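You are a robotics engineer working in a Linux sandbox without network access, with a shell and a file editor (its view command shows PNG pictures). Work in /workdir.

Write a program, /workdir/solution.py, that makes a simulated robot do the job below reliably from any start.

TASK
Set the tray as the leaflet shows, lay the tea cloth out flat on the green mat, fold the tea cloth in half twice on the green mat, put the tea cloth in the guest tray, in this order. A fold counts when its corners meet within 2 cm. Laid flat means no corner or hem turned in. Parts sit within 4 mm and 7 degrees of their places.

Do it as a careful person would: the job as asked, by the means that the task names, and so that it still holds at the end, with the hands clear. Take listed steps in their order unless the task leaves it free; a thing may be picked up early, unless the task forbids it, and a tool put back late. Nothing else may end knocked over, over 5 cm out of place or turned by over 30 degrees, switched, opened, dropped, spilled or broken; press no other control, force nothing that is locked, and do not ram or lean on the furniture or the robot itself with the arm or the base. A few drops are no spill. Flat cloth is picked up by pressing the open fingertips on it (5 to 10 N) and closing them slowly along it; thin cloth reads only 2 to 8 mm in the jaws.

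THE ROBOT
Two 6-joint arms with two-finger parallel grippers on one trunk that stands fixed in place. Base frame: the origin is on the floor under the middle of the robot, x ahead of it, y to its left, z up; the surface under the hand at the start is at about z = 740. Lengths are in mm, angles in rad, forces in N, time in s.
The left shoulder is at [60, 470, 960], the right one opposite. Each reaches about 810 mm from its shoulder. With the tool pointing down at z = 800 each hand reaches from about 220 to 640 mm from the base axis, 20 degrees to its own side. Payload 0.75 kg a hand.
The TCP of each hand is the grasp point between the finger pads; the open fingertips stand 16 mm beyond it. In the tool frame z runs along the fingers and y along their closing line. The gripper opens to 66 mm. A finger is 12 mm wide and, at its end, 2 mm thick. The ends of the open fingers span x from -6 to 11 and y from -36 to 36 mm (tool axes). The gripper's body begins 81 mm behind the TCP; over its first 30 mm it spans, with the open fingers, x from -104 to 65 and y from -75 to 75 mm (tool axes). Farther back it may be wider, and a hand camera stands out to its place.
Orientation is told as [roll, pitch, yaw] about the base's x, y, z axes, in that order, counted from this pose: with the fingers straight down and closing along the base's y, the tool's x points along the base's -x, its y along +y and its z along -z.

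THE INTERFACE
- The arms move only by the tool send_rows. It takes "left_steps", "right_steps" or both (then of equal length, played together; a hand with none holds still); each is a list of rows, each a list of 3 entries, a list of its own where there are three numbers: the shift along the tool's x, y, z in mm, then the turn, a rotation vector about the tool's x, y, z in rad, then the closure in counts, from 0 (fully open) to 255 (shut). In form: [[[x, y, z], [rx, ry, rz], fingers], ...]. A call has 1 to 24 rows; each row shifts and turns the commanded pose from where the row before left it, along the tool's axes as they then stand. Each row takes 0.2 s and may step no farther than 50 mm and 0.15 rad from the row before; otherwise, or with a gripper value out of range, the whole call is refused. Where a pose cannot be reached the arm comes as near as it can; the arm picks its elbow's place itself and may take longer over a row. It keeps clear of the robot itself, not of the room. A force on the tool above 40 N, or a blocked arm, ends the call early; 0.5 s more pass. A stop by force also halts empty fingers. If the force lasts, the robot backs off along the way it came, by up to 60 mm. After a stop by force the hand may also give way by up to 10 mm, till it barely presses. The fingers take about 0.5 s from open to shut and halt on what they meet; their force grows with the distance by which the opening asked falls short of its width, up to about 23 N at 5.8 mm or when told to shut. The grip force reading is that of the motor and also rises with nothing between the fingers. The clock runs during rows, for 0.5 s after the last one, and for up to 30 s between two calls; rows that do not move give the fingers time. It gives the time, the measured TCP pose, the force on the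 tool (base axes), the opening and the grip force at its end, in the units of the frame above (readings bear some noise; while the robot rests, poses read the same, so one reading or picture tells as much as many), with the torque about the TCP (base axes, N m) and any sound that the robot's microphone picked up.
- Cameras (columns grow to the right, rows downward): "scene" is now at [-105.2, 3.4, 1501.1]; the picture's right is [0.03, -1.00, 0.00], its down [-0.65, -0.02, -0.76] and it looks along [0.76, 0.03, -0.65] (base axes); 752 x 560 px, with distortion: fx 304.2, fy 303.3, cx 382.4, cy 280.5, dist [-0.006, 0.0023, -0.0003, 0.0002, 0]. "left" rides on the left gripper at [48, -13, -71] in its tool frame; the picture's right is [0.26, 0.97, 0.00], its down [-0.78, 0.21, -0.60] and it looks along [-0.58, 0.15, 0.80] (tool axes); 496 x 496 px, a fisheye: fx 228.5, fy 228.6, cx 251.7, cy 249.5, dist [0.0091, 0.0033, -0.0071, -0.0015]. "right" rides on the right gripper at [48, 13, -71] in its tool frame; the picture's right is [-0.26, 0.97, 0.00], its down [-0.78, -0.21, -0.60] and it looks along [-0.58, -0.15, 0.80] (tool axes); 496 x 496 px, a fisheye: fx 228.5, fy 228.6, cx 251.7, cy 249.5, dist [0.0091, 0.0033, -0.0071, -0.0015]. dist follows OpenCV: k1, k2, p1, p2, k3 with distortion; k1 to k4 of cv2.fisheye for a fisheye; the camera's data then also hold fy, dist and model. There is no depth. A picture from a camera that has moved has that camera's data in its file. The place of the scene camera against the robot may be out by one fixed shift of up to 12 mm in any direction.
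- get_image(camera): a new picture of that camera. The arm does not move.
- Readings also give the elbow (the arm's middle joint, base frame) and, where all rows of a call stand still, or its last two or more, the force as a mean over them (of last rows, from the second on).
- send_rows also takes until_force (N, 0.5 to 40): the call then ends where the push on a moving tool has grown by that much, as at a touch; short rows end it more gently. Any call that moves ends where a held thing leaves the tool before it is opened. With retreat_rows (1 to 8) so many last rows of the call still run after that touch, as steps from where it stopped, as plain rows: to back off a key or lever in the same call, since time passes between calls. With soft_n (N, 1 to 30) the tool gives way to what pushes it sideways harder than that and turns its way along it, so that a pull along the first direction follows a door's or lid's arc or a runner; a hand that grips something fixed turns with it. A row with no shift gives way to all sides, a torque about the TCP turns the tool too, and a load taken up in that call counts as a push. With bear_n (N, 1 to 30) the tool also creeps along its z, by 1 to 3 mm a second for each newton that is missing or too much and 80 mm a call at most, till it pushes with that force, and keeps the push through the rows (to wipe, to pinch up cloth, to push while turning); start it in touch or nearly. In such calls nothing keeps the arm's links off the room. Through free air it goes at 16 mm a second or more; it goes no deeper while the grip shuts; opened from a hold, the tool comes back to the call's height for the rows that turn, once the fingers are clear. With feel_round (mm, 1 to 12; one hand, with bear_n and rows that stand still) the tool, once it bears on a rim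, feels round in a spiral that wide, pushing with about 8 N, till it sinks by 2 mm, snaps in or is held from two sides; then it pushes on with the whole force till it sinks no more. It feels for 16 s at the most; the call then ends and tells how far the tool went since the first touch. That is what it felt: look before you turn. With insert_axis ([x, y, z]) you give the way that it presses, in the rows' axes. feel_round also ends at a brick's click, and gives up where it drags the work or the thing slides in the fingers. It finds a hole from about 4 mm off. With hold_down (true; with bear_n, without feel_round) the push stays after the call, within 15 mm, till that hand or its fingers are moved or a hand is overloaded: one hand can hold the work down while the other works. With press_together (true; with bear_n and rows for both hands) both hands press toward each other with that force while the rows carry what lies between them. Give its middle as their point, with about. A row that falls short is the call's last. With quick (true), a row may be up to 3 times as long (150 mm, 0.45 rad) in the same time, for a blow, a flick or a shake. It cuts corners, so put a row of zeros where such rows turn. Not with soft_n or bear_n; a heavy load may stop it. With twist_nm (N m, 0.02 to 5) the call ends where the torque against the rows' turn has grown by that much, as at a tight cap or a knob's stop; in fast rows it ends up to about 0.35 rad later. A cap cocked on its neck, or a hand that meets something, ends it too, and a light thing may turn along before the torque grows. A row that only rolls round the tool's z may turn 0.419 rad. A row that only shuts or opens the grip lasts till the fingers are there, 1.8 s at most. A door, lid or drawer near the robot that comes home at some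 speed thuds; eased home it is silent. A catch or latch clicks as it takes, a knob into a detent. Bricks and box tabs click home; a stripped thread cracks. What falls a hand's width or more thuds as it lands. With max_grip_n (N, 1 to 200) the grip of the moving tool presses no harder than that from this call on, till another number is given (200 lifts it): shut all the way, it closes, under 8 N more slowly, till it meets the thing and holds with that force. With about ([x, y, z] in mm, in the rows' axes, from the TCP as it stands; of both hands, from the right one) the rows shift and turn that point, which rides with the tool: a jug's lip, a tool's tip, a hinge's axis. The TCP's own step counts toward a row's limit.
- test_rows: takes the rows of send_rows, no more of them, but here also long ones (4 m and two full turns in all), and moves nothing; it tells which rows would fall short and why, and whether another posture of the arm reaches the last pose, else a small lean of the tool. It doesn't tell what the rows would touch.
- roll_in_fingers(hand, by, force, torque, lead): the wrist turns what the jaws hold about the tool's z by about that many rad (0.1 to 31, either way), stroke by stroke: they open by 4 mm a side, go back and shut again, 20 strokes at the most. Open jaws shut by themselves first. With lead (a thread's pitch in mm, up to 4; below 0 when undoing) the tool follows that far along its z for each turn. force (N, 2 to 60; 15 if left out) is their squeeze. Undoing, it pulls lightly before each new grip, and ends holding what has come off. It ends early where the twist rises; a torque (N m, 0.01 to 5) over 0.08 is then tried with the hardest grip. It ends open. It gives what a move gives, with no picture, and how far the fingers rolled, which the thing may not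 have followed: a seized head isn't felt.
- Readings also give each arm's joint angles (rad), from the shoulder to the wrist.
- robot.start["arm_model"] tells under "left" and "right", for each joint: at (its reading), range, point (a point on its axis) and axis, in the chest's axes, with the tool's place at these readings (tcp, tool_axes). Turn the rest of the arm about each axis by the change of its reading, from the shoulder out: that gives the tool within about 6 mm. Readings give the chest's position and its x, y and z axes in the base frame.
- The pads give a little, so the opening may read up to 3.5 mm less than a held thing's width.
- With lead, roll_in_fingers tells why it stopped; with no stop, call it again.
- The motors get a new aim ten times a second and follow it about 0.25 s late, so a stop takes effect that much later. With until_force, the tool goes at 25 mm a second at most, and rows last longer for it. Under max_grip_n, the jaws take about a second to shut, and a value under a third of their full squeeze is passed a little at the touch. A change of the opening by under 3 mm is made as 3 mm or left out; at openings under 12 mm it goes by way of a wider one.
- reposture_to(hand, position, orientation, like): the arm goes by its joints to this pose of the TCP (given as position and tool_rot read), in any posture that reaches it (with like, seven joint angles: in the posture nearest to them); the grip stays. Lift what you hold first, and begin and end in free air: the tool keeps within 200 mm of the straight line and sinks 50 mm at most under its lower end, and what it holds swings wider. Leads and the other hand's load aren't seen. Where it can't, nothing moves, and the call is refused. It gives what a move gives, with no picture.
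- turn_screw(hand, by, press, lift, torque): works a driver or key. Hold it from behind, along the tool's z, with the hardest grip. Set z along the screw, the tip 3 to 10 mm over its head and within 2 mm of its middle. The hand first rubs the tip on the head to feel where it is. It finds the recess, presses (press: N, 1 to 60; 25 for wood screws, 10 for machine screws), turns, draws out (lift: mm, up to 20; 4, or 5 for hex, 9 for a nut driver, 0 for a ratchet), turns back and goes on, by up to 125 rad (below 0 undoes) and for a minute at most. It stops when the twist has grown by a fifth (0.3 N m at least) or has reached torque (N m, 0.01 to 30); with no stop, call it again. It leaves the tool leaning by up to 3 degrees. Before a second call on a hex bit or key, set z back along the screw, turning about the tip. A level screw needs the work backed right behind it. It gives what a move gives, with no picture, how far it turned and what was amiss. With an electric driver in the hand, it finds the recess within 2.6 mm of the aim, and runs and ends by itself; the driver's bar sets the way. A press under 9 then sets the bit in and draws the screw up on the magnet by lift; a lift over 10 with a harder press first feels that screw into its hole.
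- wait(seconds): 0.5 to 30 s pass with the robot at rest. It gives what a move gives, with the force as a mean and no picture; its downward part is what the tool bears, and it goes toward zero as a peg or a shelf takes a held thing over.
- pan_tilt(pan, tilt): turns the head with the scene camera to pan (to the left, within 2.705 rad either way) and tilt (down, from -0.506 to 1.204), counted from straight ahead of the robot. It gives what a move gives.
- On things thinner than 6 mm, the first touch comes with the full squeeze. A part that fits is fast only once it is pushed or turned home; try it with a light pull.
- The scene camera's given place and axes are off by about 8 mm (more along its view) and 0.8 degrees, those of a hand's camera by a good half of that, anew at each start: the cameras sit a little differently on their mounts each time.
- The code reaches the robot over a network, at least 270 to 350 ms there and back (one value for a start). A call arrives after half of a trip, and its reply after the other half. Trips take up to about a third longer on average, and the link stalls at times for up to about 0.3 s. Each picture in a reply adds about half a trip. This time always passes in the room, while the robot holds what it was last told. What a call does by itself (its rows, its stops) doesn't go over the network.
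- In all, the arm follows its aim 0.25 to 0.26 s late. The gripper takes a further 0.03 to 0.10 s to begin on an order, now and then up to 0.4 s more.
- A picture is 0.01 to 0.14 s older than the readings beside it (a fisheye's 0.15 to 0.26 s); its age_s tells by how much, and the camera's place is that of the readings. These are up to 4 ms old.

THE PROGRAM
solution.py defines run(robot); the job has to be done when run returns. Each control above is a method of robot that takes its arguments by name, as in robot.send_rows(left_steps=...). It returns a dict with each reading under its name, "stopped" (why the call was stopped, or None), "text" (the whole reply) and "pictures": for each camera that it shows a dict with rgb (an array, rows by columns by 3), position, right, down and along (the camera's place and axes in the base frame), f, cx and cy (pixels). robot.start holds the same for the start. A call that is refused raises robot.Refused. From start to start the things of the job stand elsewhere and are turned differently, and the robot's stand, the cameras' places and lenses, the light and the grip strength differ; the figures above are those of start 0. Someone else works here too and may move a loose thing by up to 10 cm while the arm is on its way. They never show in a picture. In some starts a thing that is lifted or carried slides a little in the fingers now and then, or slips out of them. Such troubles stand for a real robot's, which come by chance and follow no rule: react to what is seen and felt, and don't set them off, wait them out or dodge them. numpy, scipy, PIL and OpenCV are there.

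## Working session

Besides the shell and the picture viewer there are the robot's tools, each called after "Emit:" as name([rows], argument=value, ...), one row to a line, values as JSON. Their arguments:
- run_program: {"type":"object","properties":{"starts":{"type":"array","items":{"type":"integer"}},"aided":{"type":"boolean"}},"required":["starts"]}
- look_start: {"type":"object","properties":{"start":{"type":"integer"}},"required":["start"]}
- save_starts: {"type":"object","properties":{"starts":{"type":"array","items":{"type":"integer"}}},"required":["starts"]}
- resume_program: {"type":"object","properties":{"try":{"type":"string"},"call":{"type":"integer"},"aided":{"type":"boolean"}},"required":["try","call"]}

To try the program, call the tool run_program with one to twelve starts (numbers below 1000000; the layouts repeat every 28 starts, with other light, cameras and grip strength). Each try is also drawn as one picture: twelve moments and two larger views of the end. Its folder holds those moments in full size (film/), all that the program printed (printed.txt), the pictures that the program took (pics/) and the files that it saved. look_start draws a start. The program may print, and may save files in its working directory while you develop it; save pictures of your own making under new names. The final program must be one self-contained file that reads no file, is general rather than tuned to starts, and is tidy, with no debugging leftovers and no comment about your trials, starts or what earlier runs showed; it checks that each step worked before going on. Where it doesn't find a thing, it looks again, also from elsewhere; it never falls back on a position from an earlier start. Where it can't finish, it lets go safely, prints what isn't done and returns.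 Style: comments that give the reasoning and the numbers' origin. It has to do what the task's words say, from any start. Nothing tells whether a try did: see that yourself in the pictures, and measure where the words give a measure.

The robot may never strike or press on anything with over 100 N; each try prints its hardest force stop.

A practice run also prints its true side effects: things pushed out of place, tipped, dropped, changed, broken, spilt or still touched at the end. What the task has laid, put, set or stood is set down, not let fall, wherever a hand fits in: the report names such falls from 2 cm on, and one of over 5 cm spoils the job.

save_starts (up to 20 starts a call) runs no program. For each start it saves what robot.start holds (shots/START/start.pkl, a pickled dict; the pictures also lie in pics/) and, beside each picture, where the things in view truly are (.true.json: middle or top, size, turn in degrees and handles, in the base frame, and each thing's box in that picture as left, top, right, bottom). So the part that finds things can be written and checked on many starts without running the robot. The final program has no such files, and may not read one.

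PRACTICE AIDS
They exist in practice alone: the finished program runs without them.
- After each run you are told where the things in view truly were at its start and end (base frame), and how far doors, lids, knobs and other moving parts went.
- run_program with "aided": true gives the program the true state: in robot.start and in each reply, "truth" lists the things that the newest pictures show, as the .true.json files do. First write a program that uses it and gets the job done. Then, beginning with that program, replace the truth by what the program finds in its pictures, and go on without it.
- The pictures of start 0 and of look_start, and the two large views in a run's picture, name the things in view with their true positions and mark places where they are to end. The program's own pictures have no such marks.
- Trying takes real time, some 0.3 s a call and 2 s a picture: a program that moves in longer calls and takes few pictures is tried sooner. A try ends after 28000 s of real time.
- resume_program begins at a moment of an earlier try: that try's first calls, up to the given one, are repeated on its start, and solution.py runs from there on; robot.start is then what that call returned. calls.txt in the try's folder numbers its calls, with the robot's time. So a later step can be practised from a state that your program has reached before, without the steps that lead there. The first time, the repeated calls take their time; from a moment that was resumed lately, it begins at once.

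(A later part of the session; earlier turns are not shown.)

```bash
cd /workdir && cat src/84_folding.py src/86_cloth.py
```

```text
# ----------------------------------------------------------------- folding
# A strip's or a packet's place has its x from the first crease to the hems. The crease
# lies toward the robot, so the strip runs from right to left.

HALF = CLOTH / 2
LOWEST_LEAN = 0.73      # leaning further, a gripper's body would meet the table
FOLD_GRIP = 49.0        # the cloth buckles in steps of a sixth of 100 mm; this takes three of them
FOLD_HANG = HALF - 16   # what hangs below the fingertips from a pinched fold line
FOLD_INSET = 17.0       # from an edge to the middle of the 12 mm wide fingertips
STRIP = np.array([HALF, CLOTH])


def outline_of(place, size):
    """Points round a rectangle."""
    corners = rectangle(place, size)
    return np.linspace(corners, np.roll(corners, -1, 0), 6, endpoint=False).reshape(-1, 2)


def on_crease(lean, over):
    """The left hand's axes at a strip's crease, in the strip's axes, with the cloth turned over by that angle."""
    return about_y(-lean) @ tool_axes(np.pi / 2 + over)


def on_hems(lean, over):
    """The same for the right hand at the strip's end, slanted toward the crease."""
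    lean = np.pi / 2 - (np.pi / 2 - lean) * np.cos(over)    # it stays above the cloth, whichever face is up
    return turn([-over, 0, 0]) @ tool_axes(SLANT + np.pi, lean, SLANT + np.pi / 2)


class Folding(Spreading):
    bias = dict.fromkeys(HANDS, 0.0)    # how far beyond the middle the fold line is pinched

    # ---- the first fold
    # Carried corner to corner, so stiff a cloth buckles into a Z. So the hands pinch the fold line
    # itself and lift it: both halves then hang side by side, equally long, and are laid down together.

    def fold_line(self, tips):
        """The pinches at the middles of the two side hems, whose ends are tips[hand], near one first."""
        poses = {}
        for hand, (near, far) in tips.items():
            inward = left_of(unit(far - near)) * -SIDE[hand]
            poses[hand] = self.touching(hand, (near + far) / 2 + FOLD_INSET * inward, bearing(inward), FOLD_GRIP)
        if not all(poses.values()):
            raise Trouble("there is no room to pinch the fold line")
        return poses

    def see_tips(self, view, ends, within):
        """Those corners anew, from a hand's own camera: the outline's ends along their hem."""
        tips = []
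        for end, other in zip(ends, ends[::-1]):
            shape = Shape.seen(view, end, 130.0, scale=0.5, least_area=800)
            corner = shape and shape.nearest(end, within)
            if not corner:
                raise Trouble("a corner of the tea cloth is not where it was")
            way = unit(end - other)
            tips.append(corner.point + way * ((shape.outmost(way, corner.point, 9) - corner.point) @ way))
        return np.array(tips)

    def pinch_fold_line(self, shape):
        """Pinch the middles of both side hems. Returns the poses."""
        arms = self.arms
        tips = np.array([corner.tip for corner in shape.square()])
        tips = {"left": tips[[3, 2]], "right": tips[[0, 1]]}
        self.come_over({hand: arms.swung(hand, point + 120 * UP, axes) for hand, (point, axes) in self.fold_line(tips).items()}, FULL_OPEN)
        arms.grip(HANDS, [FULL_OPEN])
        views = {hand: arms.look(hand) for hand in HANDS}
        tips = {hand: self.see_tips(views[hand], ends, 25) for hand, ends in tips.items()}
        poses = self.fold_line({hand: ends + self.bias[hand] * unit(ends[1] - ends[0]) for hand, ends in tips.items()})
        for hand, (point, axes) in poses.items():      # the hem is seldom quite straight
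            near = Shape.seen(views[hand], point, 130.0, scale=0.5, least_area=800)
            if near:
                poses[hand] = at(near.inside(point[:2], heading(yaw_of(axes)), FOLD_INSET), point[2]), axes
        # A pinch that has taken one step of the cloth too many reads over 8 mm.
        if not self.pinch(poses, FOLD_GRIP, 48.0, within=1.8) and max(arms.opening.values()) < 5:
            # If the crease has formed a step beside the middle, one half looks some 25 mm the longer.
            arms.grip(HANDS, [0])
            drawn = {hand: self.see_tips(arms.look(hand), ends + 0.1 * (ends[::-1] - ends), 35) for hand, ends in tips.items()}
            longer = {hand: np.diff(norm(ends - arms.pose(hand)[0][:2]))[0] for hand, ends in drawn.items()}
            print(longer)
            if max(map(abs, longer.values())) < 15:
                return poses
            self.bias = {hand: 3.0 * np.sign(longer[hand]) * (abs(longer[hand]) >= 15) for hand in HANDS}
        self.bear_down(poses, PINCH_FORCE - 1)
        arms.glide(HANDS, np.linspace(14, FULL_OPEN, 9))
        raise Trouble("the fold line could not be pinched evenly")

    def hanging(self, place, span, stations):
        """The hands' paths with the fold line; the stations are like those of LAY."""
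        paths = {hand: [] for hand in HANDS}
        for ahead, aside, height, twist, *leans in stations:
            middle = np.r_[world(place, [TAB - HALF / 2 + ahead, aside]), place[2] + twist]
            for hand, lean, over in zip(HANDS, leans, (0.0, np.pi)):
                tilt = CREASE_TILT[hand] * min(leans[0] / 0.7, 1)
                axes = about_z(middle[2]) @ turn([tilt, 0, 0]) @ on_crease(lean, over)
                paths[hand].append(self.arms.swung(hand, at(world(middle, [0, -SIDE[hand] * span / 2]), TABLE + height), axes))
        if not all(paths["left"] + paths["right"]):
            raise Trouble("the hands can't reach where the strip has to go")
        return paths

    def first_fold(self, shape):
        arms, place = self.arms, self.strip_place()
        *middle, angle, span = Pair(arms, self.room, self.pinch_fold_line(shape)).start
        # Straight up first, so that both halves are drawn in alike.
        lifted = np.r_[local(place, middle) + [HALF / 2 - TAB, 0], 165, wrap(angle + np.pi / 2 - place[2]), 0, 0]
        arms.move(self.hanging(place, span, [lifted]), 14)
        self.note("lifted")
        arms.move(self.hanging(place, span, np.linspace(lifted, LAY[0], 5)[1:]), STEADY)
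        arms.grip(HANDS, [0] * 3)       # the swinging dies away
        arms.move(self.hanging(place, span, LAY[1:]), 10)
        # By now the halves cling to each other, and the far hand is at the end of its reach.
        arms.grip(["right"], [32.0])
        arms.shift(["right"], lambda axes: (16 * UP, [0, -25, 50], [0, -130, 110]), 14)
        arms.park(["right"])
        arms.move({"left": self.leaning("left", at(world(place, [TAB - HALF / 2 + 16, -span / 2]), TABLE + 18),
                                        lambda lean: about_z(place[2]) @ on_crease(lean, 0.0), LOWEST_LEAN)}, 10)
        self.note("laid")
        return place

    def strip_place(self):
        """Where the strip is laid: pointing at the robot, with its hems toward the tray."""
        low, high = self.free_width()
        return np.array([min(TURNED_X, self.mat[0] + 40),
                         max(np.clip(high - 160, -130, -100), min(low + 82, -60)), -np.pi / 2])

    def leaning(self, hand, point, axes_at, lean):
        """The pose at point with as much of that lean as there is room for."""
        for lean in np.arange(lean, -0.01, -0.08):
            pose = self.arms.swung(hand, point, axes_at(lean))
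            if self.fits(hand, pose, 14.0):
                return pose
        raise Trouble("the %s hand can't reach where the cloth has to go" % hand)

    def strip(self, shape):
        """The place of a cloth that lies neatly folded once; else None."""
        place = shape.place + [0, 0, 0 if shape.size[0] < shape.size[1] else -np.pi / 2]
        place[2] = wrap(place[2] + np.pi / 4, np.pi) - np.pi / 4
        corners = [shape.nearest(point, 25) for point in rectangle(place, STRIP)]
        if not all(corners):
            return None
        # Hems that miss each other by 20 mm make the strip 20 mm longer or 10 mm wider.
        tips = local(place, [corner.tip for corner in corners])
        widths, lengths = tips[[1, 2], 0] - tips[[0, 3], 0], tips[[3, 2], 1] - tips[[0, 1], 1]
        self.measured = widths, lengths
        return place if (abs(widths - 149) < 13).all() and (abs(lengths - 300) < 17).all() else None

    # ---- the second fold
    # Two layers that hang free splay apart, and a pinch from above often misses the lower one. So the
    # strip is turned to point at the robot; the hands take its near end by the faces and turn it over
    # like a page, while the far end stays on the mat.

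    def take_corners(self, place):
        """The left hand raises the crease's end over the strip. The end's edge then stands as a straight
        spike on the hems' corners, and the right hand shuts sideways on both of them."""
        arms, axes = self.arms, about_z(place[2])
        point = arms.pose("left")[0]
        arms.move({"left": [self.leaning("left", point + axes @ way, lambda lean: axes @ on_crease(lean, over), lean)
                            for way, lean, over in RAISE]}, SLOW)
        self.note("raised")
        tip = world(place, np.array([HALF / 2, -HALF]) + DRAWN_IN)
        axes = tool_axes(place[2] + np.pi / 2 + SPIKE_YAW, SPIKE_TILT)
        along = about_z(place[2])[:, 1]
        for deeper in (0.0, 7.0, 14.0):
            self.come_over({"right": arms.swung("right", at(tip, TABLE + 60) + about_z(place[2]) @ [15, -15, 0], axes)}, FULL_OPEN)
            arms.grip(["right"], [FULL_OPEN])
            near = Shape.seen(arms.look("right"), tip, 160.0, TABLE + 4, 0.5, 500)
            if near is None:
                raise Trouble("the hems' corners are not to be seen")
            tip = at(near.outmost(heading(place[2] - 1.0), tip, 50), TABLE + 4)
            edge = unit(arms.pose("left")[0] - FOLD_INSET * along - tip)
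            grip = tip + SPIKE_GRIP[0] * edge + (SPIKE_GRIP[1] + deeper) * along
            path = [arms.swung("right", grip - back * along + rise * UP, axes)
                    for back, rise in ((42 + deeper, 14), (36 + deeper, 2), (0, 0))]
            if not all(pose and self.room.clearance(pose, FULL_OPEN, ["deck", "tray"]) > 2 for pose in path):
                raise Trouble("there is no room to grip the hems' corners")
            arms.move({"right": path}, SLOW)
            self.note("under")
            arms.glide(["right"], np.linspace(FULL_OPEN, 14, 6)[1:])
            arms.grip(["right"], [0, 0])
            self.note("shut")
            if arms.opening["right"] > 2.05:        # one layer alone reads under 2 mm
                return
            arms.glide(["right"], np.linspace(14, FULL_OPEN, 6))
            arms.move({"right": path[1::-1]}, SLOW)
        raise Trouble("the hems' corners could not be gripped together")

    def note(self, tag):
        pass

    def page(self, foot, span, stations):
        """The hands' paths with the strip's end. foot is the place of the other end. A station is the
        fingertips' distance from that, their height, and the angle by which the end has turned over."""
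        paths = {hand: [] for hand in HANDS}
        for distance, height, angle in stations:
            left, right = at(world(foot, [[HEMS_INSET - span, -distance], [HEMS_INSET, -distance]]), TABLE + height)
            # The left wrist's range ends short of the half turn.
            paths["left"].append(self.leaning("left", left, lambda lean: about_z(foot[2]) @ on_crease(lean, min(angle, 2.65)),
                                              LOWEST_LEAN + 0.35 * np.sin(angle)))
            paths["right"].append(self.leaning("right", right, lambda lean: about_z(foot[2]) @ on_hems(lean, angle), LOWEST_LEAN))
        return paths

    def second_fold(self, place):
        arms, yaw = self.arms, place[2]
        self.take_corners(place)
        # Lifting draws the far end in to where the hands reach it.
        span = norm(arms.pose("left")[0] - arms.pose("right")[0]) - 2
        foot = np.r_[world(place, [0, HALF]), yaw]
        goal = np.array([max(FOOT_X, self.mat[0] - MAT_SIZE[0] / 2 + HALF + 15), *place[1:]])
        up = [self.page(foot, span, [(270, 80, 0.5)]), self.page(goal, span, LIFTED)]
        arms.move({hand: up[0][hand] + up[1][hand] for hand in HANDS}, SLOW)
        foot = self.see_foot(goal)
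        shares = np.array([0.0, 0.22, 0.44, 0.6, 0.78, 0.89, 1.0]) * np.pi / 2
        stations = np.c_[HALF + 5 - (HALF + 5 - END_TAB) * np.sin(shares), 10 + 114 * np.cos(shares), np.pi / 2 + shares]
        arms.move(self.page(foot, span, stations), SLOW)
        self.slip_off(HANDS)

    def see_foot(self, foot):
        """The place of the strip's far end, which lies about at foot."""
        self.arms.grip(HANDS, [0])
        shape = Shape.seen(self.arms.look("scene"), foot[:2], 320.0, least_area=3000)
        if shape is None:
            raise Trouble("the strip's far end is not to be seen")
        out, along = heading(foot[2]), left_of(heading(foot[2]))
        crease, hems = (shape.outmost(s * out + along, world(foot, [s * HALF / 2, 0]), 80) for s in (-1, 1))
        if abs(norm(hems - crease) - HALF) > 30:
            raise Trouble("the strip's far end does not lie flat")
        return np.r_[(hems + crease) / 2, bearing(hems - crease)]


TURNED_X = 475.0
TAB = 16.0
CREASE_TILT = {"left": 0.2, "right": 0.55}
LAY = np.array([[175, -15, 175, 0, 1.0, 0.35], [175, -15, 152, 0, 1.0, 0.35], [146, -15, 137, 0, 1.0, 0.35], [116, -15, 123, 0, 1.0, 0.35],
                [88, -15, 106, 0, 0.92, 0.3], [62, -12, 87, 0, 0.82, 0.2], [46, -6, 70, 0, 0.75, 0.1], [34, 0, 50, 0, 0.7, 0.0]])
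FOOT_X = 450.0
RAISE = (((5, 6, 30), 0.85, 0.1), ((36, 25, 92), 1.0, 0.2))
DRAWN_IN = np.array([-20.0, -3.0])      # how the corners move when the crease is raised
SLANT = 0.5
LIFTED = ((175, 110, 0.9), (170, 145, 1.3))
END_TAB = 40.0
HEMS_INSET = 48.0
SPIKE_YAW, SPIKE_TILT, SPIKE_GRIP = 0.25, 0.7, (19.0, 20.0)


# ------------------------------------------------- the cloth from start to end
# A packet's place has its x from the second crease to the open edges.

PACKET_TOP = 4.0                    # four layers under a fingertip
EDGE_GRIP, EDGE_DEPTH = 50.0, 38.0  # the opening astride an edge, and how far in the inner finger stands


class Cloth(Folding):

    def packet(self, shape, yaw):
        """The place, near that yaw, of a cloth that lies neatly folded twice; else None."""
        self.measured = shape.size, shape.area / HALF ** 2
        if (abs(shape.size - 157) < 22).all() and shape.area > 0.85 * HALF ** 2:
            return np.r_[shape.place[:2], yaw + wrap(shape.place[2] - yaw, np.pi / 2)]
        return None

    def compartment(self):
        """The packet's place in the tray."""
        return np.r_[world(self.tray, COMPARTMENT), self.tray[2] + np.pi / 2]

    def in_tray(self, shape):
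        return (abs(local(self.compartment(), shape.outline)) < COMPARTMENT_SIZE / 2 + 4).all()

    def slide_packet(self, place, goal):
        """Press the open fingertips on its middle and take it along: the layers cling to each other."""
        shares = np.linspace(0, 1, 7)[:, None]
        places = place + np.minimum(shares * [2, 2, 1], 1) * (goal - place)
        for hand, twist in product(HANDS[::-1], np.array([0, -0.5, 0.5, 1]) * np.pi):
            path = [self.touching(hand, step[:2], step[2] + twist, FULL_OPEN) for step in places]
            if all(path) and np.ptp([self.arms.joints(hand, pose)[5] for pose in path]) < 2.5:
                break
        else:
            raise Trouble("there is no room to move the folded cloth")
        start = path[0][0] + PACKET_TOP * UP, path[0][1]
        self.come_over({hand: (start[0] + 35 * UP, start[1])}, FULL_OPEN)
        height = PACKET_TOP + self.bear_down({hand: start}, PINCH_FORCE)[hand]
        self.arms.move({hand: [(point + height * UP, axes) for point, axes in path]}, SLOW, free=False)
        self.back_off([hand])

    def pinch_crease(self, place):
        """Pinch the middle of the second crease, which wraps all layers. The inner finger stays and pins
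        them; the outer one is rolled down to the mat and sweeps the edge up. Returns the pose."""
        arms, inward = self.arms, heading(place[2])

        def astride(edge):
            pose = self.touching("right", edge + (EDGE_DEPTH - EDGE_GRIP / 2) * inward, place[2] - np.pi / 2, EDGE_GRIP)
            if pose is None:
                raise Trouble("there is no room to pinch the folded cloth")
            return pose

        def rolled(opening, height):
            roll = turn(at(-left_of(inward), 0.0) * PACKET_TOP / max(opening, 20.0))
            return {"right": (point + at((EDGE_GRIP - opening) / 2 * inward, height), roll @ axes)}

        point, axes = astride(world(place, [-HALF / 2, 0]))
        near = self.close_up({"right": (point + PACKET_TOP * UP, axes)}, 70.0, 200.0)["right"]
        if near is None:
            raise Trouble("the folded cloth is not where it was")
        point, axes = astride(near.inside(world(place, [-HALF / 2, 0]), inward, 0.0))
        self.come_over(rolled(EDGE_GRIP, 30.0), EDGE_GRIP)
        height = self.bear_down(rolled(EDGE_GRIP, 1.0), PINCH_FORCE + 2)["right"]
        arms.move(rolled(14.0, 1.0 + height), 2.8, (EDGE_GRIP, 14.0), free=False)
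        arms.grip(["right"], [0, 0])
        point = rolled(14.0, 20.0)["right"][0]
        arms.move({"right": (point, axes)}, SLOW)
        self.note("tab")
        if arms.opening["right"] < 2.8:
            raise Trouble("the folded cloth could not be pinched")
        return point, axes

    def into_tray(self, place):
        """Draw the packet over the rim with its crease ahead. Lifted clear, it would fall open."""
        arms, box = self.arms, self.compartment()
        start, axes = self.pinch_crease(place)
        axes = about_z(wrap(box[2] - place[2])) @ axes
        first = local(box, start)[0]
        arms.move({"right": [arms.swung("right", at(world(box, [x, 0]), TABLE + height),
                                        turn(at(-lean * left_of(heading(box[2])), 0.0)) @ axes)
                             for x, height, lean in ((first - 20, 35, -0.1), *STOW)]}, 10)
        self.note("stowed")
        self.let_go(["right"])

    def fold_and_stow(self):
        """Each round takes the next step and looks at what came of it. A fold that has gone awry is
        opened again by laying the cloth out anew."""
        yaw = None      # of the packet, once there is one
        for _ in range(ROUNDS):
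            try:
                if yaw is None:
                    self.second_fold(self.first_fold(self.spread()))
                    yaw = 0.0
                shape = self.survey()
                place, box = self.packet(shape, yaw), self.compartment()
                if place is None:
                    yaw = None
                    raise Trouble("the tea cloth is not folded neatly")
                if self.in_tray(shape):
                    return
                along, across = local(box, place[:2])
                if along < HALF / 2:
                    self.slide_packet(place, box - np.r_[8 * heading(box[2]), 0])
                elif abs(across) > 15 or abs(box[2] - place[2]) > 0.15:
                    # As it turns, its corners reach out by 110 mm and must pass the rim.
                    self.slide_packet(place, np.r_[world(box, [max(along, TRAY_SIZE[1] / 2 + 125), 0]), box[2]])
                    yaw = box[2]
                else:
                    self.into_tray(place)
            except Trouble as trouble:
                self.recover(trouble)
        raise Trouble("the tea cloth is not folded and in the tray")


ROUNDS = 20
STOW = ((95, 48, -0.2), (0, 42, -0.2), (-60, 20, -0.2))
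```

```bash
cd /workdir && cat src/70_seeing_cloth.py; cat exp/e62.py exp/common2.py devhead.py b.sh
```

```text
# -------------------------------------------------------- seeing the cloth

CLOTH = 300.0                       # the side of the square tea cloth
STRIPES = np.array([1, 3, 5]) / 6   # where its white stripes meet two of its hems


def cloth_mask(plan):
    """The blue parts and the stripes and sheen between them."""
    blue = opened(is_blue(plan.image), 3)
    beside = cv2.distanceTransform(np.uint8(~blue), cv2.DIST_L2, 3) < 7 / plan.scale
    return opened(closed(closed(blue, int(11 / plan.scale) | 1) | (beside & is_pale(plan.image, -0.17)), int(9 / plan.scale) | 1), 3)


class Corner:
    """A tip of an outline: where it is, its angle, and which way the cloth lies from it."""

    def __init__(self, outline, index):
        self.index, self.point = index, outline[index]
        arms = [outline[(index + s * np.arange(4, 17)) % len(outline)] for s in (-1, 1)]
        self.back, self.ahead = (unit(arm[-5:].mean(0) - arm[:5].mean(0)) for arm in arms)
        self.angle = (bearing(self.back) - bearing(self.ahead)) % (2 * np.pi)
        self.inward = heading(bearing(self.ahead) + self.angle / 2)
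        # Blur rounds a tip off, and a turned-in tip is missing altogether: the gap between
        # the outline and the point where its two edges would meet tells which.
        a, b = (arm.mean(0) for arm in arms)
        along = np.linalg.lstsq(np.stack([self.back, -self.ahead], 1), b - a, rcond=None)[0][0]
        self.tip = a + along * self.back
        self.blunt = norm(outline - self.tip).min()
        if self.blunt > 6:
            self.tip = self.point


class Shape:
    """The cloth's outline on a level plane, counter-clockwise in steps of 2 mm."""
    STEP = 2.0

    def __init__(self, view, outline, z):
        self.view, self.z = view, z
        if cv2.contourArea(np.float32(outline), oriented=True) < 0:
            outline = outline[::-1]
        outline = sum(np.roll(outline, k, 0) for k in range(-2, 3)) / 5
        ring = np.concatenate([outline, outline[:1]])
        run = np.r_[0, np.cumsum(norm(np.diff(ring, axis=0)))]
        self.outline = np.stack([np.interp(np.arange(0, run[-1], self.STEP), run, c) for c in ring.T], 1)
        self.area = area(self.outline)
        self.place, self.size = box_of(self.outline)
        back, ahead = (np.roll(self.outline, k, 0) - self.outline for k in (11, -11))
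        angle = (bearing(back) - bearing(ahead)) % (2 * np.pi)
        sharpest = angle <= np.min([np.roll(angle, k) for k in range(-10, 11)], 0)
        self.corners = [Corner(self.outline, i) for i in np.flatnonzero(sharpest & (angle < 2.45))]
        for corner in self.corners:
            self._judge(corner)

    @classmethod
    def seen(cls, view, centre, size, z=TABLE + 2, scale=1.0, least_area=6000):
        plan = Plan(view, centre, size, z, scale)
        found = plan.blobs(cloth_mask(plan), least_area)
        return cls(view, found[0], z) if found else None

    def depth(self, points):
        """How far inside the outline points lie; negative outside."""
        ring = np.float32(self.outline)
        points = np.asarray(points, float)
        found = [cv2.pointPolygonTest(ring, tuple(p), True) for p in points.reshape(-1, 2)]
        return np.reshape(found, points.shape[:-1])

    def edge(self, first, second):
        """The outline from one corner on to another."""
        count = (second.index - first.index) % len(self.outline)
        return np.roll(self.outline, -first.index, 0)[:count + 1]

    def _stripes(self, corner, way):
        """How far from a corner white stripes meet the outline, going on (1) or back (-1)."""
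        steps = np.arange(9, 50)
        rim = self.outline[(corner.index + way * steps) % len(self.outline)]
        along = unit(np.roll(self.outline, -4, 0) - np.roll(self.outline, 4, 0))
        inward = left_of(along[(corner.index + way * steps) % len(self.outline)])
        red = np.mean([self.view.colours(at(rim + depth * inward, self.z))[:, 0] for depth in (10, 13, 16)], 0)
        # A stripe gives back about three times the red of the blue ground; sheen up to 1.5 times.
        peaks = (red > 1.6 * np.percentile(red, 40)) & (red >= np.roll(red, 1)) & (red >= np.roll(red, -1))
        return norm(rim[peaks] - corner.tip)

    def _judge(self, corner):
        """At a real corner a stripe meets one of the two hems a sixth of the side away, and none
        meets the other. striped says which (1 ahead, -1 back); it is 0 at the end of a fold."""
        corner.striped = 0
        if 0.9 < corner.angle < 2.0:
            ahead, back = self._stripes(corner, 1), self._stripes(corner, -1)
            for way, these, others in ((1, ahead, back), (-1, back, ahead)):
                if len(these) and (abs(these - STRIPES[0] * CLOTH) < 13).all() and not (others < 75).any():
                    corner.striped = way

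    def hem(self, first, second):
        """Whether the outline from one corner to the next could be one whole hem."""
        length = self.STEP * (len(self.edge(first, second)) - 1)
        return 0.8 * CLOTH < length < 1.1 * CLOTH and norm(first.tip - second.tip) > 0.85 * length

    def nearest(self, point, within=np.inf):
        """The corner nearest to a point; None if there is none so near."""
        near = [corner for corner in self.corners if norm(corner.tip - point) < within]
        return min(near, key=lambda corner: norm(corner.tip - point), default=None)

    def outmost(self, way, point, within):
        """The outline's farthest point along `way` among those near point."""
        near = self.outline[norm(self.outline - point) < within]
        if not len(near):
            raise Trouble("the tea cloth is not where it should be")
        return near[np.argmax(near @ way)]

    def inside(self, point, way, depth):
        """The spot on the line through point along `way` where it has entered the cloth by depth."""
        line = point + np.arange(-40.0, 60.0)[:, None] * way
        return line[np.argmax(self.depth(line) > 0)] + depth * way

    def chords(self, across):
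        """Cuts through the outline along `across`, clear of its two sides: their ends, (n, 2, 2)."""
        s, t = self.outline @ across, self.outline @ left_of(across)
        stations = np.linspace(t.min() + 30, t.max() - 30, 12)
        ends = np.array([[s[near].min(), s[near].max()] for near in abs(t - stations[:, None]) < self.STEP])
        return ends[..., None] * across + stations[:, None, None] * left_of(across)

    def square(self):
        """The four corners, counter-clockwise from the near right, if the cloth lies open with
        no more than ripples in it; else None."""
        corners = [self.nearest(point, 60) for point in rectangle(self.place, self.size)]
        if all(corners) and self.area > 0.75 * CLOTH ** 2 and all(
                first.angle < 2.0 and self.hem(first, second) for first, second in zip(corners, corners[1:] + corners)):
            return corners
        return None


def square_place(tips):
    """The place (x, y, yaw) of the square that fits four tips best."""
    centre, model = tips.mean(0), rectangle(np.zeros(3), (1, 1))
    return np.r_[centre, np.arctan2((left_of(model) * (tips - centre)).sum(), (model * (tips - centre)).sum())]

@harness
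def run(robot):
    lay=layout(robot); A=Arms(robot); calibrate(A); P('layout',lay,'t',A.reply['time'])
    if lay in (0,3,10,11,15,23):
        J=setting(A); J.set_tray(); A.park(); A.look('scene')
        P('DONE',A.reply['time'],{p.name:((tp(A,p.name)[0]-J.seat_of(p)[0]).round(1).tolist(),tp(A,p.name)[1]) for p in PARTS}); return
    J=job(A); t=A.calibration.value['tray']
    J.room.put('mug',np.r_[world(t,[103,-50]),0],(60,60),860.,30.); J.room.put('bowl',np.r_[world(t,[103,50]),0],(60,60),780.,30.)
    J.fold_and_stow(); P('DONE',gaps(),local(J.tray,J.survey().place)-COMPARTMENT)
def tc(A,tag,pics=()):
    A.look('scene'); LOG[-1][1]['survey']=tag; t=truth('tea cloth'); C=tomine(A,t['own_corners'])
    P(tag,[A.pose(h)[0].round().astype(int).tolist() for h in HANDS],[A.opening[h] for h in HANDS],C.round().astype(int).tolist(),gaps()[:4],t['top_z'])
    for h in pics: A.look(h)
    return C
def scoop_axes(yaw,tilt):
    "fingers swung toward yaw, closing in that plane; camera on the right of yaw... "
    return tool_axes(yaw-np.pi/2,tilt,yaw)
def scoop_pose(xy,z,yaw,tilt,w):
    R=scoop_axes(yaw,tilt); up=R[:,1]*np.sign(R[2,1]); return at(xy,z)+up*w/2,R
def tp(A,name):
    t=truth(name); c=tomine(A,t['centre']); c[2]=t['foot_top_z'][0]; return c,t['tilt'],t['foot_top_z'][1]
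def ptraced(name):
    def f(self,*a,**k):
        P('>',name,'t',int(self.arms.reply['time']),*[x.name if isinstance(x,Part) else x for x in a if isinstance(x,(str,Part,Trouble))])
        if self.arms.reply['time']>globals().get('LIMIT',1e9): raise TimeoutError
        return getattr(Setting,name)(self,*a,**k)
    return f
_measure=Part.measure
def measure(part,view,spot,rise=1.0,lean=0.02):
    r=_measure(part,view,spot,rise,lean); LOG[-1][1]['survey']=part.name; LOG[-1][1]['guess']=spot; LOG[-1][1]['mode']=(rise,lean); c,tilt,top=tp(ARMS[0],part.name); c[2]=(c[2]+top-part.height)/2
    P('measure',part.name,(rise,lean),'true',c,'tilt',tilt,'guess',spot-c,'seen',r and (r[0]-c,round(np.degrees(r[1]))),part.inliers)
    if FALLBACK and norm(c-spot)<20 and (r is None or (norm(r[0]-c)>(5 if rise>1 else 4) or lean>.1)): return c,np.radians(tilt)
    return r
FALLBACK=False
Part.measure=measure; ARMS=[]
class DevS(Setting):
    def survey(J,part):
        Setting.survey(J,part); P('survey',{p.name:((s-tp(J.arms,p.name)[0]).round().tolist(),tp(J.arms,p.name)[1]) for p,s in J.spots.items()}); snap(J.arms,things=J.room.things,spots={p.name:s for p,s in J.spots.items()},done=[p.name for p in J.done])
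    def check_grip(J,hand,part):
        A=J.arms; A.look(hand); p,R=A.pose(hand); c,tilt,top=tp(A,part.name); P('grip',hand,A.opening[hand],'tilt %.2f'%np.arccos(-R[2,2]),'in hand',(c-p)@R,'part',c,tilt); Setting.check_grip(J,hand,part)
    def release(J,hand,part,spot):
        A=J.arms; A.look(hand); c,tilt,top=tp(A,part.name); P('release',hand,'F',A.force[hand],'off',c-spot,tilt,top); Setting.release(J,hand,part,spot)
for n in ('recover','relay','seat','take','carry'): setattr(DevS,n,ptraced(n))
def setting(A,extra={}):
    ARMS[:]=[A]; room=Room(); room.put('tray',A.calibration.value['tray'],TRAY_SIZE,TRAY_TOP); room.things.update(extra.get('things',{})); J=DevS(A,room); byname={p.name:p for p in PARTS}
    J.spots={byname[n]:s for n,s in extra.get('spots',{}).items()}; J.done=[byname[n] for n in extra.get('done',[])]; return J
def layout(robot):
    c=[t for t in robot.start['truth'] if t['name']=='bamboo basket']
    return min(BASKETS,key=lambda k:norm(np.array(BASKETS[k])-c[0]['centre'][:2])) if c else 7
BASKETS={0:(418,321),1:(386,236),2:(368,294),3:(369,230),4:(385,255),5:(374,207),6:(383,272),8:(382,160),9:(378,328),10:(401,279),11:(394,220),12:(373,202),13:(379,234),14:(394,307),15:(348,253),16:(390,286),17:(387,272),18:(399,380),19:(368,185),20:(394,311),21:(380,235),22:(363,362),23:(356,79),24:(383,172),25:(348,158),26:(367,235),27:(422,222)}

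# ---- dev harness
import pickle as _pk, sys as _sys, time as _time, traceback as _tb, base64 as _b64
np.set_printoptions(precision=1,suppress=True,linewidth=220)
LOG=[]; _OUT=[]
def P(*a):
    _OUT.append('[%d] '%(len(LOG)-1+OFFSET[0])+' '.join(('%.2f'%x if isinstance(x,float) else str(x)) for x in a))
OFFSET=[0]
class Rec:
    def __init__(s,robot): s._r=robot; s.start=robot.start; s.Refused=robot.Refused; LOG.append(('start',None,robot.start))
    def __getattr__(s,n):
        def f(**k):
            r=getattr(s._r,n)(**k); LOG.append((n,k,r))
            if r.get('stopped'): P('STOP',r['stopped'][:110])
            for l in r['text'].split('\n'):
                if 'reach' in l or 'sound' in l or 'short' in l: P('TEXT',l[:160])
            return r
        return f
def truth(name,arms=None):
    for n,k,r in LOG[::-1]:
        for t in r.get('truth') or []:
            if t['name']==name: return t
def tomine(arms,p):
    m=np.array(truth('green mat')['top'],float); p=np.array(p,float)
    return at(world(arms.calibration.value['mat'],p[...,:2]-m[:2]),p[...,2])
SNAP={}
def snap(arms,**extra):
    d={k:v for k,v in arms.__dict__.items() if k not in('robot','reply','calibration')}
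    SNAP[len(LOG)-1+OFFSET[0]]=_pk.dumps((d,arms.calibration.value,dict(extra,gain=arms.calibration.gain))); P('SNAP')
def restore(robot,blob):
    d,v,extra=_pk.loads(_b64.b64decode(blob)); a=Arms.__new__(Arms); a.__dict__.update(d); a.robot=robot
    a.calibration=Calibration(v['mat'],v['tray']); a.calibration.value=v; a.calibration.gain=extra.get('gain',{}); return a,extra
def harness(f):
    def go(robot):
        t=_time.time()
        try: f(Rec(robot))
        except Exception: P(_tb.format_exc())
        finally:
            P('real',_time.time()-t); open('out.txt','w').write('\n'.join(_OUT)+'\n'); _pk.dump(LOG,open('log.pkl','wb')); _pk.dump(SNAP,open('snap.pkl','wb'))
    return go
def cl(A,tag=''):
    A.look('scene'); t=truth('tea cloth'); P('CLOTH',tag,np.array(t['own_corners']).astype(int).tolist(),t['lies_open'],t['top_z'],{k:v for k,v in t.items() if k not in('name','centre','corners','top_z','own_corners','lies_open')}); return tomine(A,t['own_corners'])
def err(A,h,pose,tag=''): p,R=A.pose(h); P(tag,h,'err',p-pose[0],np.degrees(turn_of(R@pose[1].T)),'F',A.force[h],'w',A.opening[h],A.reply[h+'_grasp_force'],A.reply['time'])

def resume(robot):
    "the snapshot whose left joints are those of robot.start"
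    st=robot.start
    if 'left_position' not in st: st=robot.wait(seconds=0.5); OFFSET[1:]=[1]
    a=Arms.__new__(Arms); a.q={}; a.opening={}; a.force={}; a._read(st)
    k=min(BLOBS,key=lambda k:abs(np.array(BLOBS[k][1])-a.q['left']).max()); OFFSET[0]=BLOBS[k][0]; P('RESUME',k)
    A,extra=restore(robot,BLOBS[k][2]); A._read(st); return A,extra
def sides_of(c): c=np.array(c,float)[:,:2]; return norm(c-np.roll(c,-1,0)).round().astype(int).tolist()
def gaps():
    c=np.array(truth('tea cloth')['own_corners'],float); d=[norm(c[i,:2]-c[j,:2]) for i,j in ((0,1),(3,2),(0,3),(1,2),(0,2),(1,3))]
    return np.round(d).astype(int).tolist()
def traced(name):
    def f(self,*a,**k):
        P('>',name,*[x for x in a if isinstance(x,(bool,str,Trouble,np.bool_))],*[{h:c.tip.round().tolist() for h,c in x.items()} for x in a if isinstance(x,dict) and isinstance(list(x.values())[0],Corner)])
        self.last=name; return getattr(Cloth,name)(self,*a,**k)
    return f
class Dev(Cloth):
    last='in'; stop=False
    def survey(J):
        s=Cloth.survey(J); t=truth('tea cloth'); LOG[-1][1]['survey']=J.last[:6]; c=s.square()
        P('SURVEY',J.last,'t',int(J.arms.reply['time']),'area %.2f'%(s.area/9e4),'lack %.1f'%J.lack_of(s,c) if c else 'box %d %d'%tuple(s.size),t['lies_open'],t['top_z'],np.array(t['own_corners']).astype(int).tolist(),gaps()); snap(J.arms,things=J.room.things)
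        if J.arms.reply['time']>globals().get('LIMIT',1e9): raise TimeoutError
        return s
    def bear_down(J,poses,force):
        r=Cloth.bear_down(J,poses,force); A=J.arms
        if J.last[:6] in('first_','second','into_t','out_of'):
            P('press',*[(h[0],'x %.1f y %.1f z %.1f roll %.1f tilt %.0f F %.0f up %.0f'%(*((A.pose(h)[0]-p)@R)[:2],(A.pose(h)[0]-p)[2],np.degrees(A.pose(h)[1][2,1]),np.degrees(np.arccos(-R[2,2])),A.force[h][2],r[h])) for h,(p,R) in poses.items()])
        return r
    def pinch(J,poses,opening,*a,**k):
        if J.last[:6]=='first_':
            C=tomine(J.arms,truth('tea cloth')['own_corners']); P('aim off',[round(float((C[np.argsort(norm(C-p))[:2]].mean(0)-p)@R[:,1]),1) for p,R in poses.values()])
        r=Cloth.pinch(J,poses,opening,*a,**k); P('pinched',[J.arms.opening[h] for h in poses],truth('tea cloth')['own_corners']); return r
    def strip(J,shape):
        J.measured=None; r=Cloth.strip(J,shape); P('strip',r,J.measured)
        if r is None and J.last in('stroke','first_fold','recover') and J.stop: raise TimeoutError
        return r
    def packet(J,shape,yaw):
        J.measured=None; r=Cloth.packet(J,shape,yaw); b=J.compartment(); P('packet',r,J.measured,'in tray',local(b,shape.outline).min(0),local(b,shape.outline).max(0))
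        for h in CLOSE:
            tip=truth('tea cloth')['own_corners'][0]; J.arms.move({h:J.arms.reaching(h,at(np.array(tip)+[-25,-25,0],830.),.8)},opening=66.); J.arms.grip([h],[66.]); J.arms.look(h); LOG[-1][1]['survey']='close'
        if r is None and STOP: raise TimeoutError
        return r
    def make_room(J,shape):
        w=J.free_width(); r=Cloth.make_room(J,shape)
        if r: P('> make_room',w,J.room.things['basket'][0]); J.last='room'
        return r
    def note(J,tag):
        st(J.arms,tag)
        if tag in PICS:
            for h in HANDS: J.arms.look(h); LOG[-1][1]['survey']=tag
    def see_foot(J,goal):
        r=Cloth.see_foot(J,goal); LOG[-1][1]['survey']='foot'; J.arms.look('scene'); C=tomine(J.arms,truth('tea cloth')['own_corners']); P('foot goal',goal,'seen',r,'%.2f'%r[2],'true',C.round().astype(int).tolist(),gaps()[:4]); return r
    def stroke(J,lines):
        last=J.last; J.last='stroke'; r=Cloth.stroke(J,lines)
        if r: P('> stroke',{h:(np.round(p[0]).tolist(),np.round(p[-1]-p[0]).tolist()) for h,p in lines.items()})
        return r
    def slip_off(J,hands):
        if J.last[:6]!='first_':
            st(J.arms,'down')
            for h in hands: J.arms.look(h); LOG[-1][1]['survey']='down'
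        Cloth.slip_off(J,hands)
for n in ('recover','out_of_basket','draw_out','hang_and_lay','first_fold','second_fold','into_tray','slide_packet'): setattr(Dev,n,traced(n))
def job(A,extra={}):
    room=Room(); room.things.update({k:(p,2*(s+r) if OLD else s,t,r) for k,(p,s,t,r) in extra.get('things',{}).items()}); room.put('tray',A.calibration.value['tray'],TRAY_SIZE,TRAY_TOP); return Dev(A,room)
OLD=False; CLOSE=(); STOP=True; PICS=('under','shut')
print=P
def st(A,tag,pics=False):
    A.look('scene'); LOG[-1][1]['survey']=tag; t=truth('tea cloth'); c=tomine(A,t['own_corners']); ps=[A.pose(h)[0] for h in HANDS]
    P(tag,'tips',np.round(ps).astype(int).tolist(),'w',[A.opening[h] for h in HANDS],'C',c.round().astype(int).tolist(),gaps()[:4],t['top_z'])
    if pics: A.look('left'); A.look('right')
    return c
#!/bin/bash
# b.sh eNN 'PARAMS' snaps...
e=$1; p=$2; shift 2; cat exp/common2.py exp/$e.py > /tmp/e.py; ./go.sh /tmp/e.py "$p" "$@" 2>&1 | tail -3; python3 -m pyflakes solution.py 2>/dev/null | grep -i undefined
```

```bash
cd /workdir && sed -n 255,264p src/80_cloth.py; sed -n 1,42p src/82_spreading.py; cat t57.py; cat dry.py; cat t54.py
```

```text
                      if len(paths) == 1 or min(map(hands_apart, zip(*paths))) > 8), None)
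        if paths is None:
            return False
        starts = {hand: path[0] for hand, path in paths.items()}
        self.come_over({hand: (point + 35 * UP, axes) for hand, (point, axes) in starts.items()}, 0.0)
        heights = self.bear_down(starts, PINCH_FORCE)
        self.arms.move({hand: [(point + (heights[hand] - 1) * UP, axes) for point, axes in path]
                        for hand, path in paths.items()}, SLOW, free=False)
        self.back_off(paths)
        return True


class Spreading(ClothHands):
    """Gets the cloth out of its basket and flat on the mat. Each round looks at how it lies
    and does the one thing that helps most."""
    nudged = False

    def spread(self, held=()):
        """Returns the flat cloth's outline. held are spots at which it was last held."""
        tried, strokes, lack = [], 0, np.inf
        for _ in range(36):
            shape = self.survey()
            corners = shape.square()
            on_basket = (self.room.beside("basket", shape.outline) < 8).mean()
            try:
                if on_basket < 0.3 and self.make_room(shape):
                    continue
                if corners:
                    before, lack = lack, self.lack_of(shape, corners)
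                    # Strokes take out ripples. If they no longer help, only ripples may be left.
                    strokes += 1 if lack < 0.8 * before else 2
                    if lack > 1 and strokes < 10 and self.smooth(shape, corners):
                        continue
                    if lack < 1.6:
                        return shape
                strokes, lack = 0, np.inf
                pair = None if on_basket > 0.3 else self.best_pair(shape, tried, held, hems_only=on_basket > 0.03)
                if pair:
                    held = self.hang_and_lay(*pair)
                elif on_basket > 0.85:
                    self.out_of_basket(shape, tried)
                else:
                    self.draw_out(shape, tried, on_basket > 0.03)
            except Trouble as trouble:
                self.recover(trouble)
        raise Trouble("the tea cloth would not lie flat")

    def recover(self, trouble):
        """After a slip or a stop: set down what is still held, and free the hands."""
        print("trying again:", trouble)
        poses = {hand: self.arms.pose(hand) for hand in HANDS if self.arms.holds(hand)}
        if len(poses) == 2 or any(point[2] > TABLE + 60 for point, _ in poses.values()):
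from dry import *
J=make(1); a=J.arms; f=tray=None
left=(np.array([371.,-94,852]),None); place=J.strip_place(); print(place)
ax=S.about_z(place[2]); left=J.leaning('left',left[0],lambda lean:ax@S.on_crease(lean,.2),1.0)
tip=np.array([338.,-167,744]); n0=S.unit([0,-.84,.54]); e0=S.unit([0,.54,.84]); G=tip+19*S.unit(left[0]-[17,0,0]-tip)+[18,0,0]
for tilt in (.6,.7,.8):
  for psi in (.0,.25,.5,.75):
    o=[]
    for roll in (0,.5,.8,1.1,1.5):
        R=S.tool_axes(psi,tilt)@S.about_z(roll)
        if R[2,1]>0: R=S.tool_axes(psi,tilt)@S.about_z(-roll)   # left finger (tool +y) lower
        m=-R[:,1]; fdir=R[:,2]; fp=fdir-(fdir@n0)/(1+m@n0)*(m+n0); sl=np.arctan2(fp@e0,fp[0])
        w=56; Lo=G+np.array([0,12,-13])*np.sin(min(roll*1.5,1.57))-m*w/2*(roll==0); pose=(Lo+m*w/2,R); back=(pose[0]-[38,0,0],R); shut=(G,R)
        o.append('r%.1f sl%+.2f b%2.0f cl%3.0f/%3.0f ap%3.0f %s'%(roll,sl,np.degrees(np.arccos(m@n0)),J.room.clearance(back,w),J.room.clearance(shut,0),min(S.hands_apart([left,p]) for p in(pose,shut,back)),'ok' if a.reaches('right',pose) and a.reaches('right',back) else 'NO'))
    print(tilt,psi,' | '.join(o))
for n in (1,9,2,15,7):
  J=make(n); a=J.arms; p=J.strip_place()
  for sl in (.5,.3,.15,0,-.2):
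    S.SLANT=sl; S.HEMS_INSET=60.; foot=np.array([max(450,J.mat[0]-25)+12,p[1]-3,-1.55]); s=np.array([0.0,0.22,0.44,0.6,0.78,0.89,1.0])*np.pi/2; Rr=np.array([116,114,111,108,110,116,123])
    st=np.r_[[(270,80,.5),(187,110,.9),(182,145,1.3)],np.c_[145-Rr*np.sin(s),10+(Rr-10)*np.cos(s),np.pi/2+s]]
    try:
        P=J.page(foot,104,st); print(n,sl,[int(S.hands_apart(x)) for x in zip(P['left'],P['right'])],np.round([np.arccos(-r[1][2,2]) for r in P['right']],2),np.round([a.joints('right',r)[5] for r in P['right']],1))
    except S.Trouble as t: print(n,sl,t)
"dry run: fake robot that goes where it is told"
from t21 import *
import time, sys
BASKETS=eval(open('exp/common2.py').read().split('BASKETS=')[1].split('\n')[0])
import json
def layout(n):
    f=glob.glob(f'shots/{n}/**/*scene.true.json',recursive=True)[0]; T=json.load(open(f)); T=T if isinstance(T,list) else T.get('things',T)
    return {t['name']:t for t in T}
def make(n,base=('085_start14/',113)):
    a,room=arms_at(*base); T=layout(n); m=np.array(T['green mat']['top'][:2],float)
    a.calibration.value=dict(a.calibration.value); a.calibration.value['mat']=np.r_[m,0.]; tr=np.r_[m+[-5,-330],0.]; a.calibration.value['tray']=tr
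    room=S.Room(); room.put('tray',tr,S.TRAY_SIZE,S.TRAY_TOP)
    room.put('mug',np.r_[S.world(tr,[103,-50]),0],(60,60),860.,30.); room.put('bowl',np.r_[S.world(tr,[103,50]),0],(60,60),780.,30.)
    room.put('leaflet',(690+90,m[1],0),(180,432),1010.)
    if 'bamboo basket' in T:
        b=T['bamboo basket']; room.put('basket',np.r_[b['centre'][:2] if 'centre' in b else b['middle'][:2],np.radians(b.get('turn_deg',b.get('turn',-90))+90)],(185,205),770.,25.)
    a.calls=0; a.rows=0
    def send(aims,**o):
        a.calls+=1; a.rows+=len(list(aims.values())[0])
        for h,s in aims.items():
            a.aim[h],a.closure[h]=s[-1]; q=a.aim[h]; a.q[h]=q+S.sag(h,q); a.opening[h]=(4. if f is tray else 2.3) if a.closure[h]==255 else 66*(1-a.closure[h]/255); a.force[h]=np.array([0,0,8.])
        return False
    a._send=send; a.look=lambda cam:None
    return S.Cloth(a,room)
class Fake(S.Shape):
    def _judge(s,c): c.striped=0
def fake(place,size): return Fake(None,np.linspace(S.rectangle(place,size),np.roll(S.rectangle(place,size),-1,0),80,endpoint=False).transpose(1,0,2).reshape(-1,2),742.)
def see(place,size): S.Shape.seen=classmethod(lambda *x,**k:fake(place,size))
if __name__=='__main__':
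  for kv in sys.argv[2:]: exec(kv,S.__dict__)
  for n in (eval(sys.argv[1]) if len(sys.argv)>1 else range(28)):
    J=make(n); a=J.arms; low,high=J.free_width(); o=[]; goal=J.strip_place()
    place=np.array([max(335.,J.mat[0]-165)+68,np.clip(45.0,*sorted([min(low+162,(low+high)/2),max(high-162,(low+high)/2)])),0.])
    def f1(): flat=np.r_[J.mat[0],(low+high)/2,0]; see(flat,(300,300)); lg=J.let_go; J.let_go=lambda h:(o.append([np.round(a.pose(k)[1][:2,2],2).tolist() for k in S.HANDS]),lg(h)); J.see_tips=lambda v,e,w:e; J.first_fold(fake(flat,(300,300))); f2()
    def f2():
        see(goal+[0,6,0],(138,300)); J.see_foot=lambda g:g+[12,0,0]; so=J.slip_off
        J.slip_off=lambda h:(o.append([np.round(a.pose(k)[1][:2,2],2).tolist() for k in h]),so(h)); J.second_fold(goal); J.slip_off=so
    def tray():
        pk=np.array([max(460.,J.mat[0]-25)-70,goal[1]-20,0.]); box=J.compartment(); g=np.r_[S.world(box,[max(S.local(box,pk[:2])[0],228),0]),box[2]]; J.slide_packet(pk,g); a.park(); see(g,(155,155)); a.park(); so=J.slip_off
        J.slip_off=lambda h:(o.append([np.round(a.pose(k)[1][:2,2],2).tolist() for k in h]),so(h)); J.into_tray(g); a.park(); J.slide_packet(box+[10,10,.1],box)
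    for f in (f1,tray):
        try: a.closure=dict.fromkeys(S.HANDS,0); a.park(); f(); a.park()
        except S.Trouble as t:
            import traceback; o.append((str(t),[f.name+':%d'%f.lineno for f in traceback.extract_tb(t.__traceback__)[2:]])); J=make(n); a=J.arms
    print(n,J.mat[:2],int(high-low),goal[1],o,flush=True)
import sys,glob,re,numpy as np
np.set_printoptions(precision=0,suppress=True,linewidth=250)
for d in sorted(glob.glob(f'runs/{sys.argv[1]}_start*'),key=lambda d:int(d.split('start')[1])):
    print(d[5:]); order=None
    for l in open(d+'/out.txt'):
        m=re.match(r'\[(\d+)\] (\w+) (.*)',l)
        if not m: continue
        n,tag,t=m.groups()
        if tag in('laid','shut','down','tab','stowed','lifted'):
            C=np.array(eval(re.search(r' C (\[\[.*?\]\])',t)[1])); tips=np.array(eval(re.search(r'tips (\[\[.*?\]\])',t)[1])); w=re.search(r' w (\[.*?\])',t)[1]
        elif tag=='foot': C=np.array(eval(re.search(r'true (\[\[.*?\]\])',t)[1])); w=re.search(r'seen (\[.*?\])',t)[1]; tips=None
        elif tag=='SURVEY' and t.split()[0] in('second_fold','into_tray','slide_packet'): C=np.array(eval(re.search(r'(\[\[.*?\]\])',t)[1])); tag='S_'+t.split()[0][:6]; w=re.search(r'box \d+ \d+|$',t)[0]; tips=None
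        else: continue
        if tag=='lifted': continue
        if tag=='laid':
            i=np.argsort(-C[:,0]); far=sorted(i[:2],key=lambda k:-C[k,2]); top=far[0]; 
            # near corner of the top layer is the neighbour of the far top corner
            nt=[k for k in i[2:] if (k-top)%2==1][0]; nb=[k for k in i[2:] if k!=nt][0]; order=[far[1],far[0],nt,nb]
        if order is None: continue
        c=C[order]
        if tag in('laid','shut','foot'): print('  %-9s'%tag,n,'far top-bot',c[1]-c[0],'near top-bot',c[2]-c[3],w, '' if tips is None or tag=='laid' else ('tip->',c[2]-tips[1],c[3]-tips[1]))
        else: print('  %-9s'%tag,n,'rel bottom',*(c[1:,:2]-c[0,:2]),'z',c[:,2]-740,w,'' if tips is None or tag!='down' else ('tipR',tips[1]-c[0]))
```

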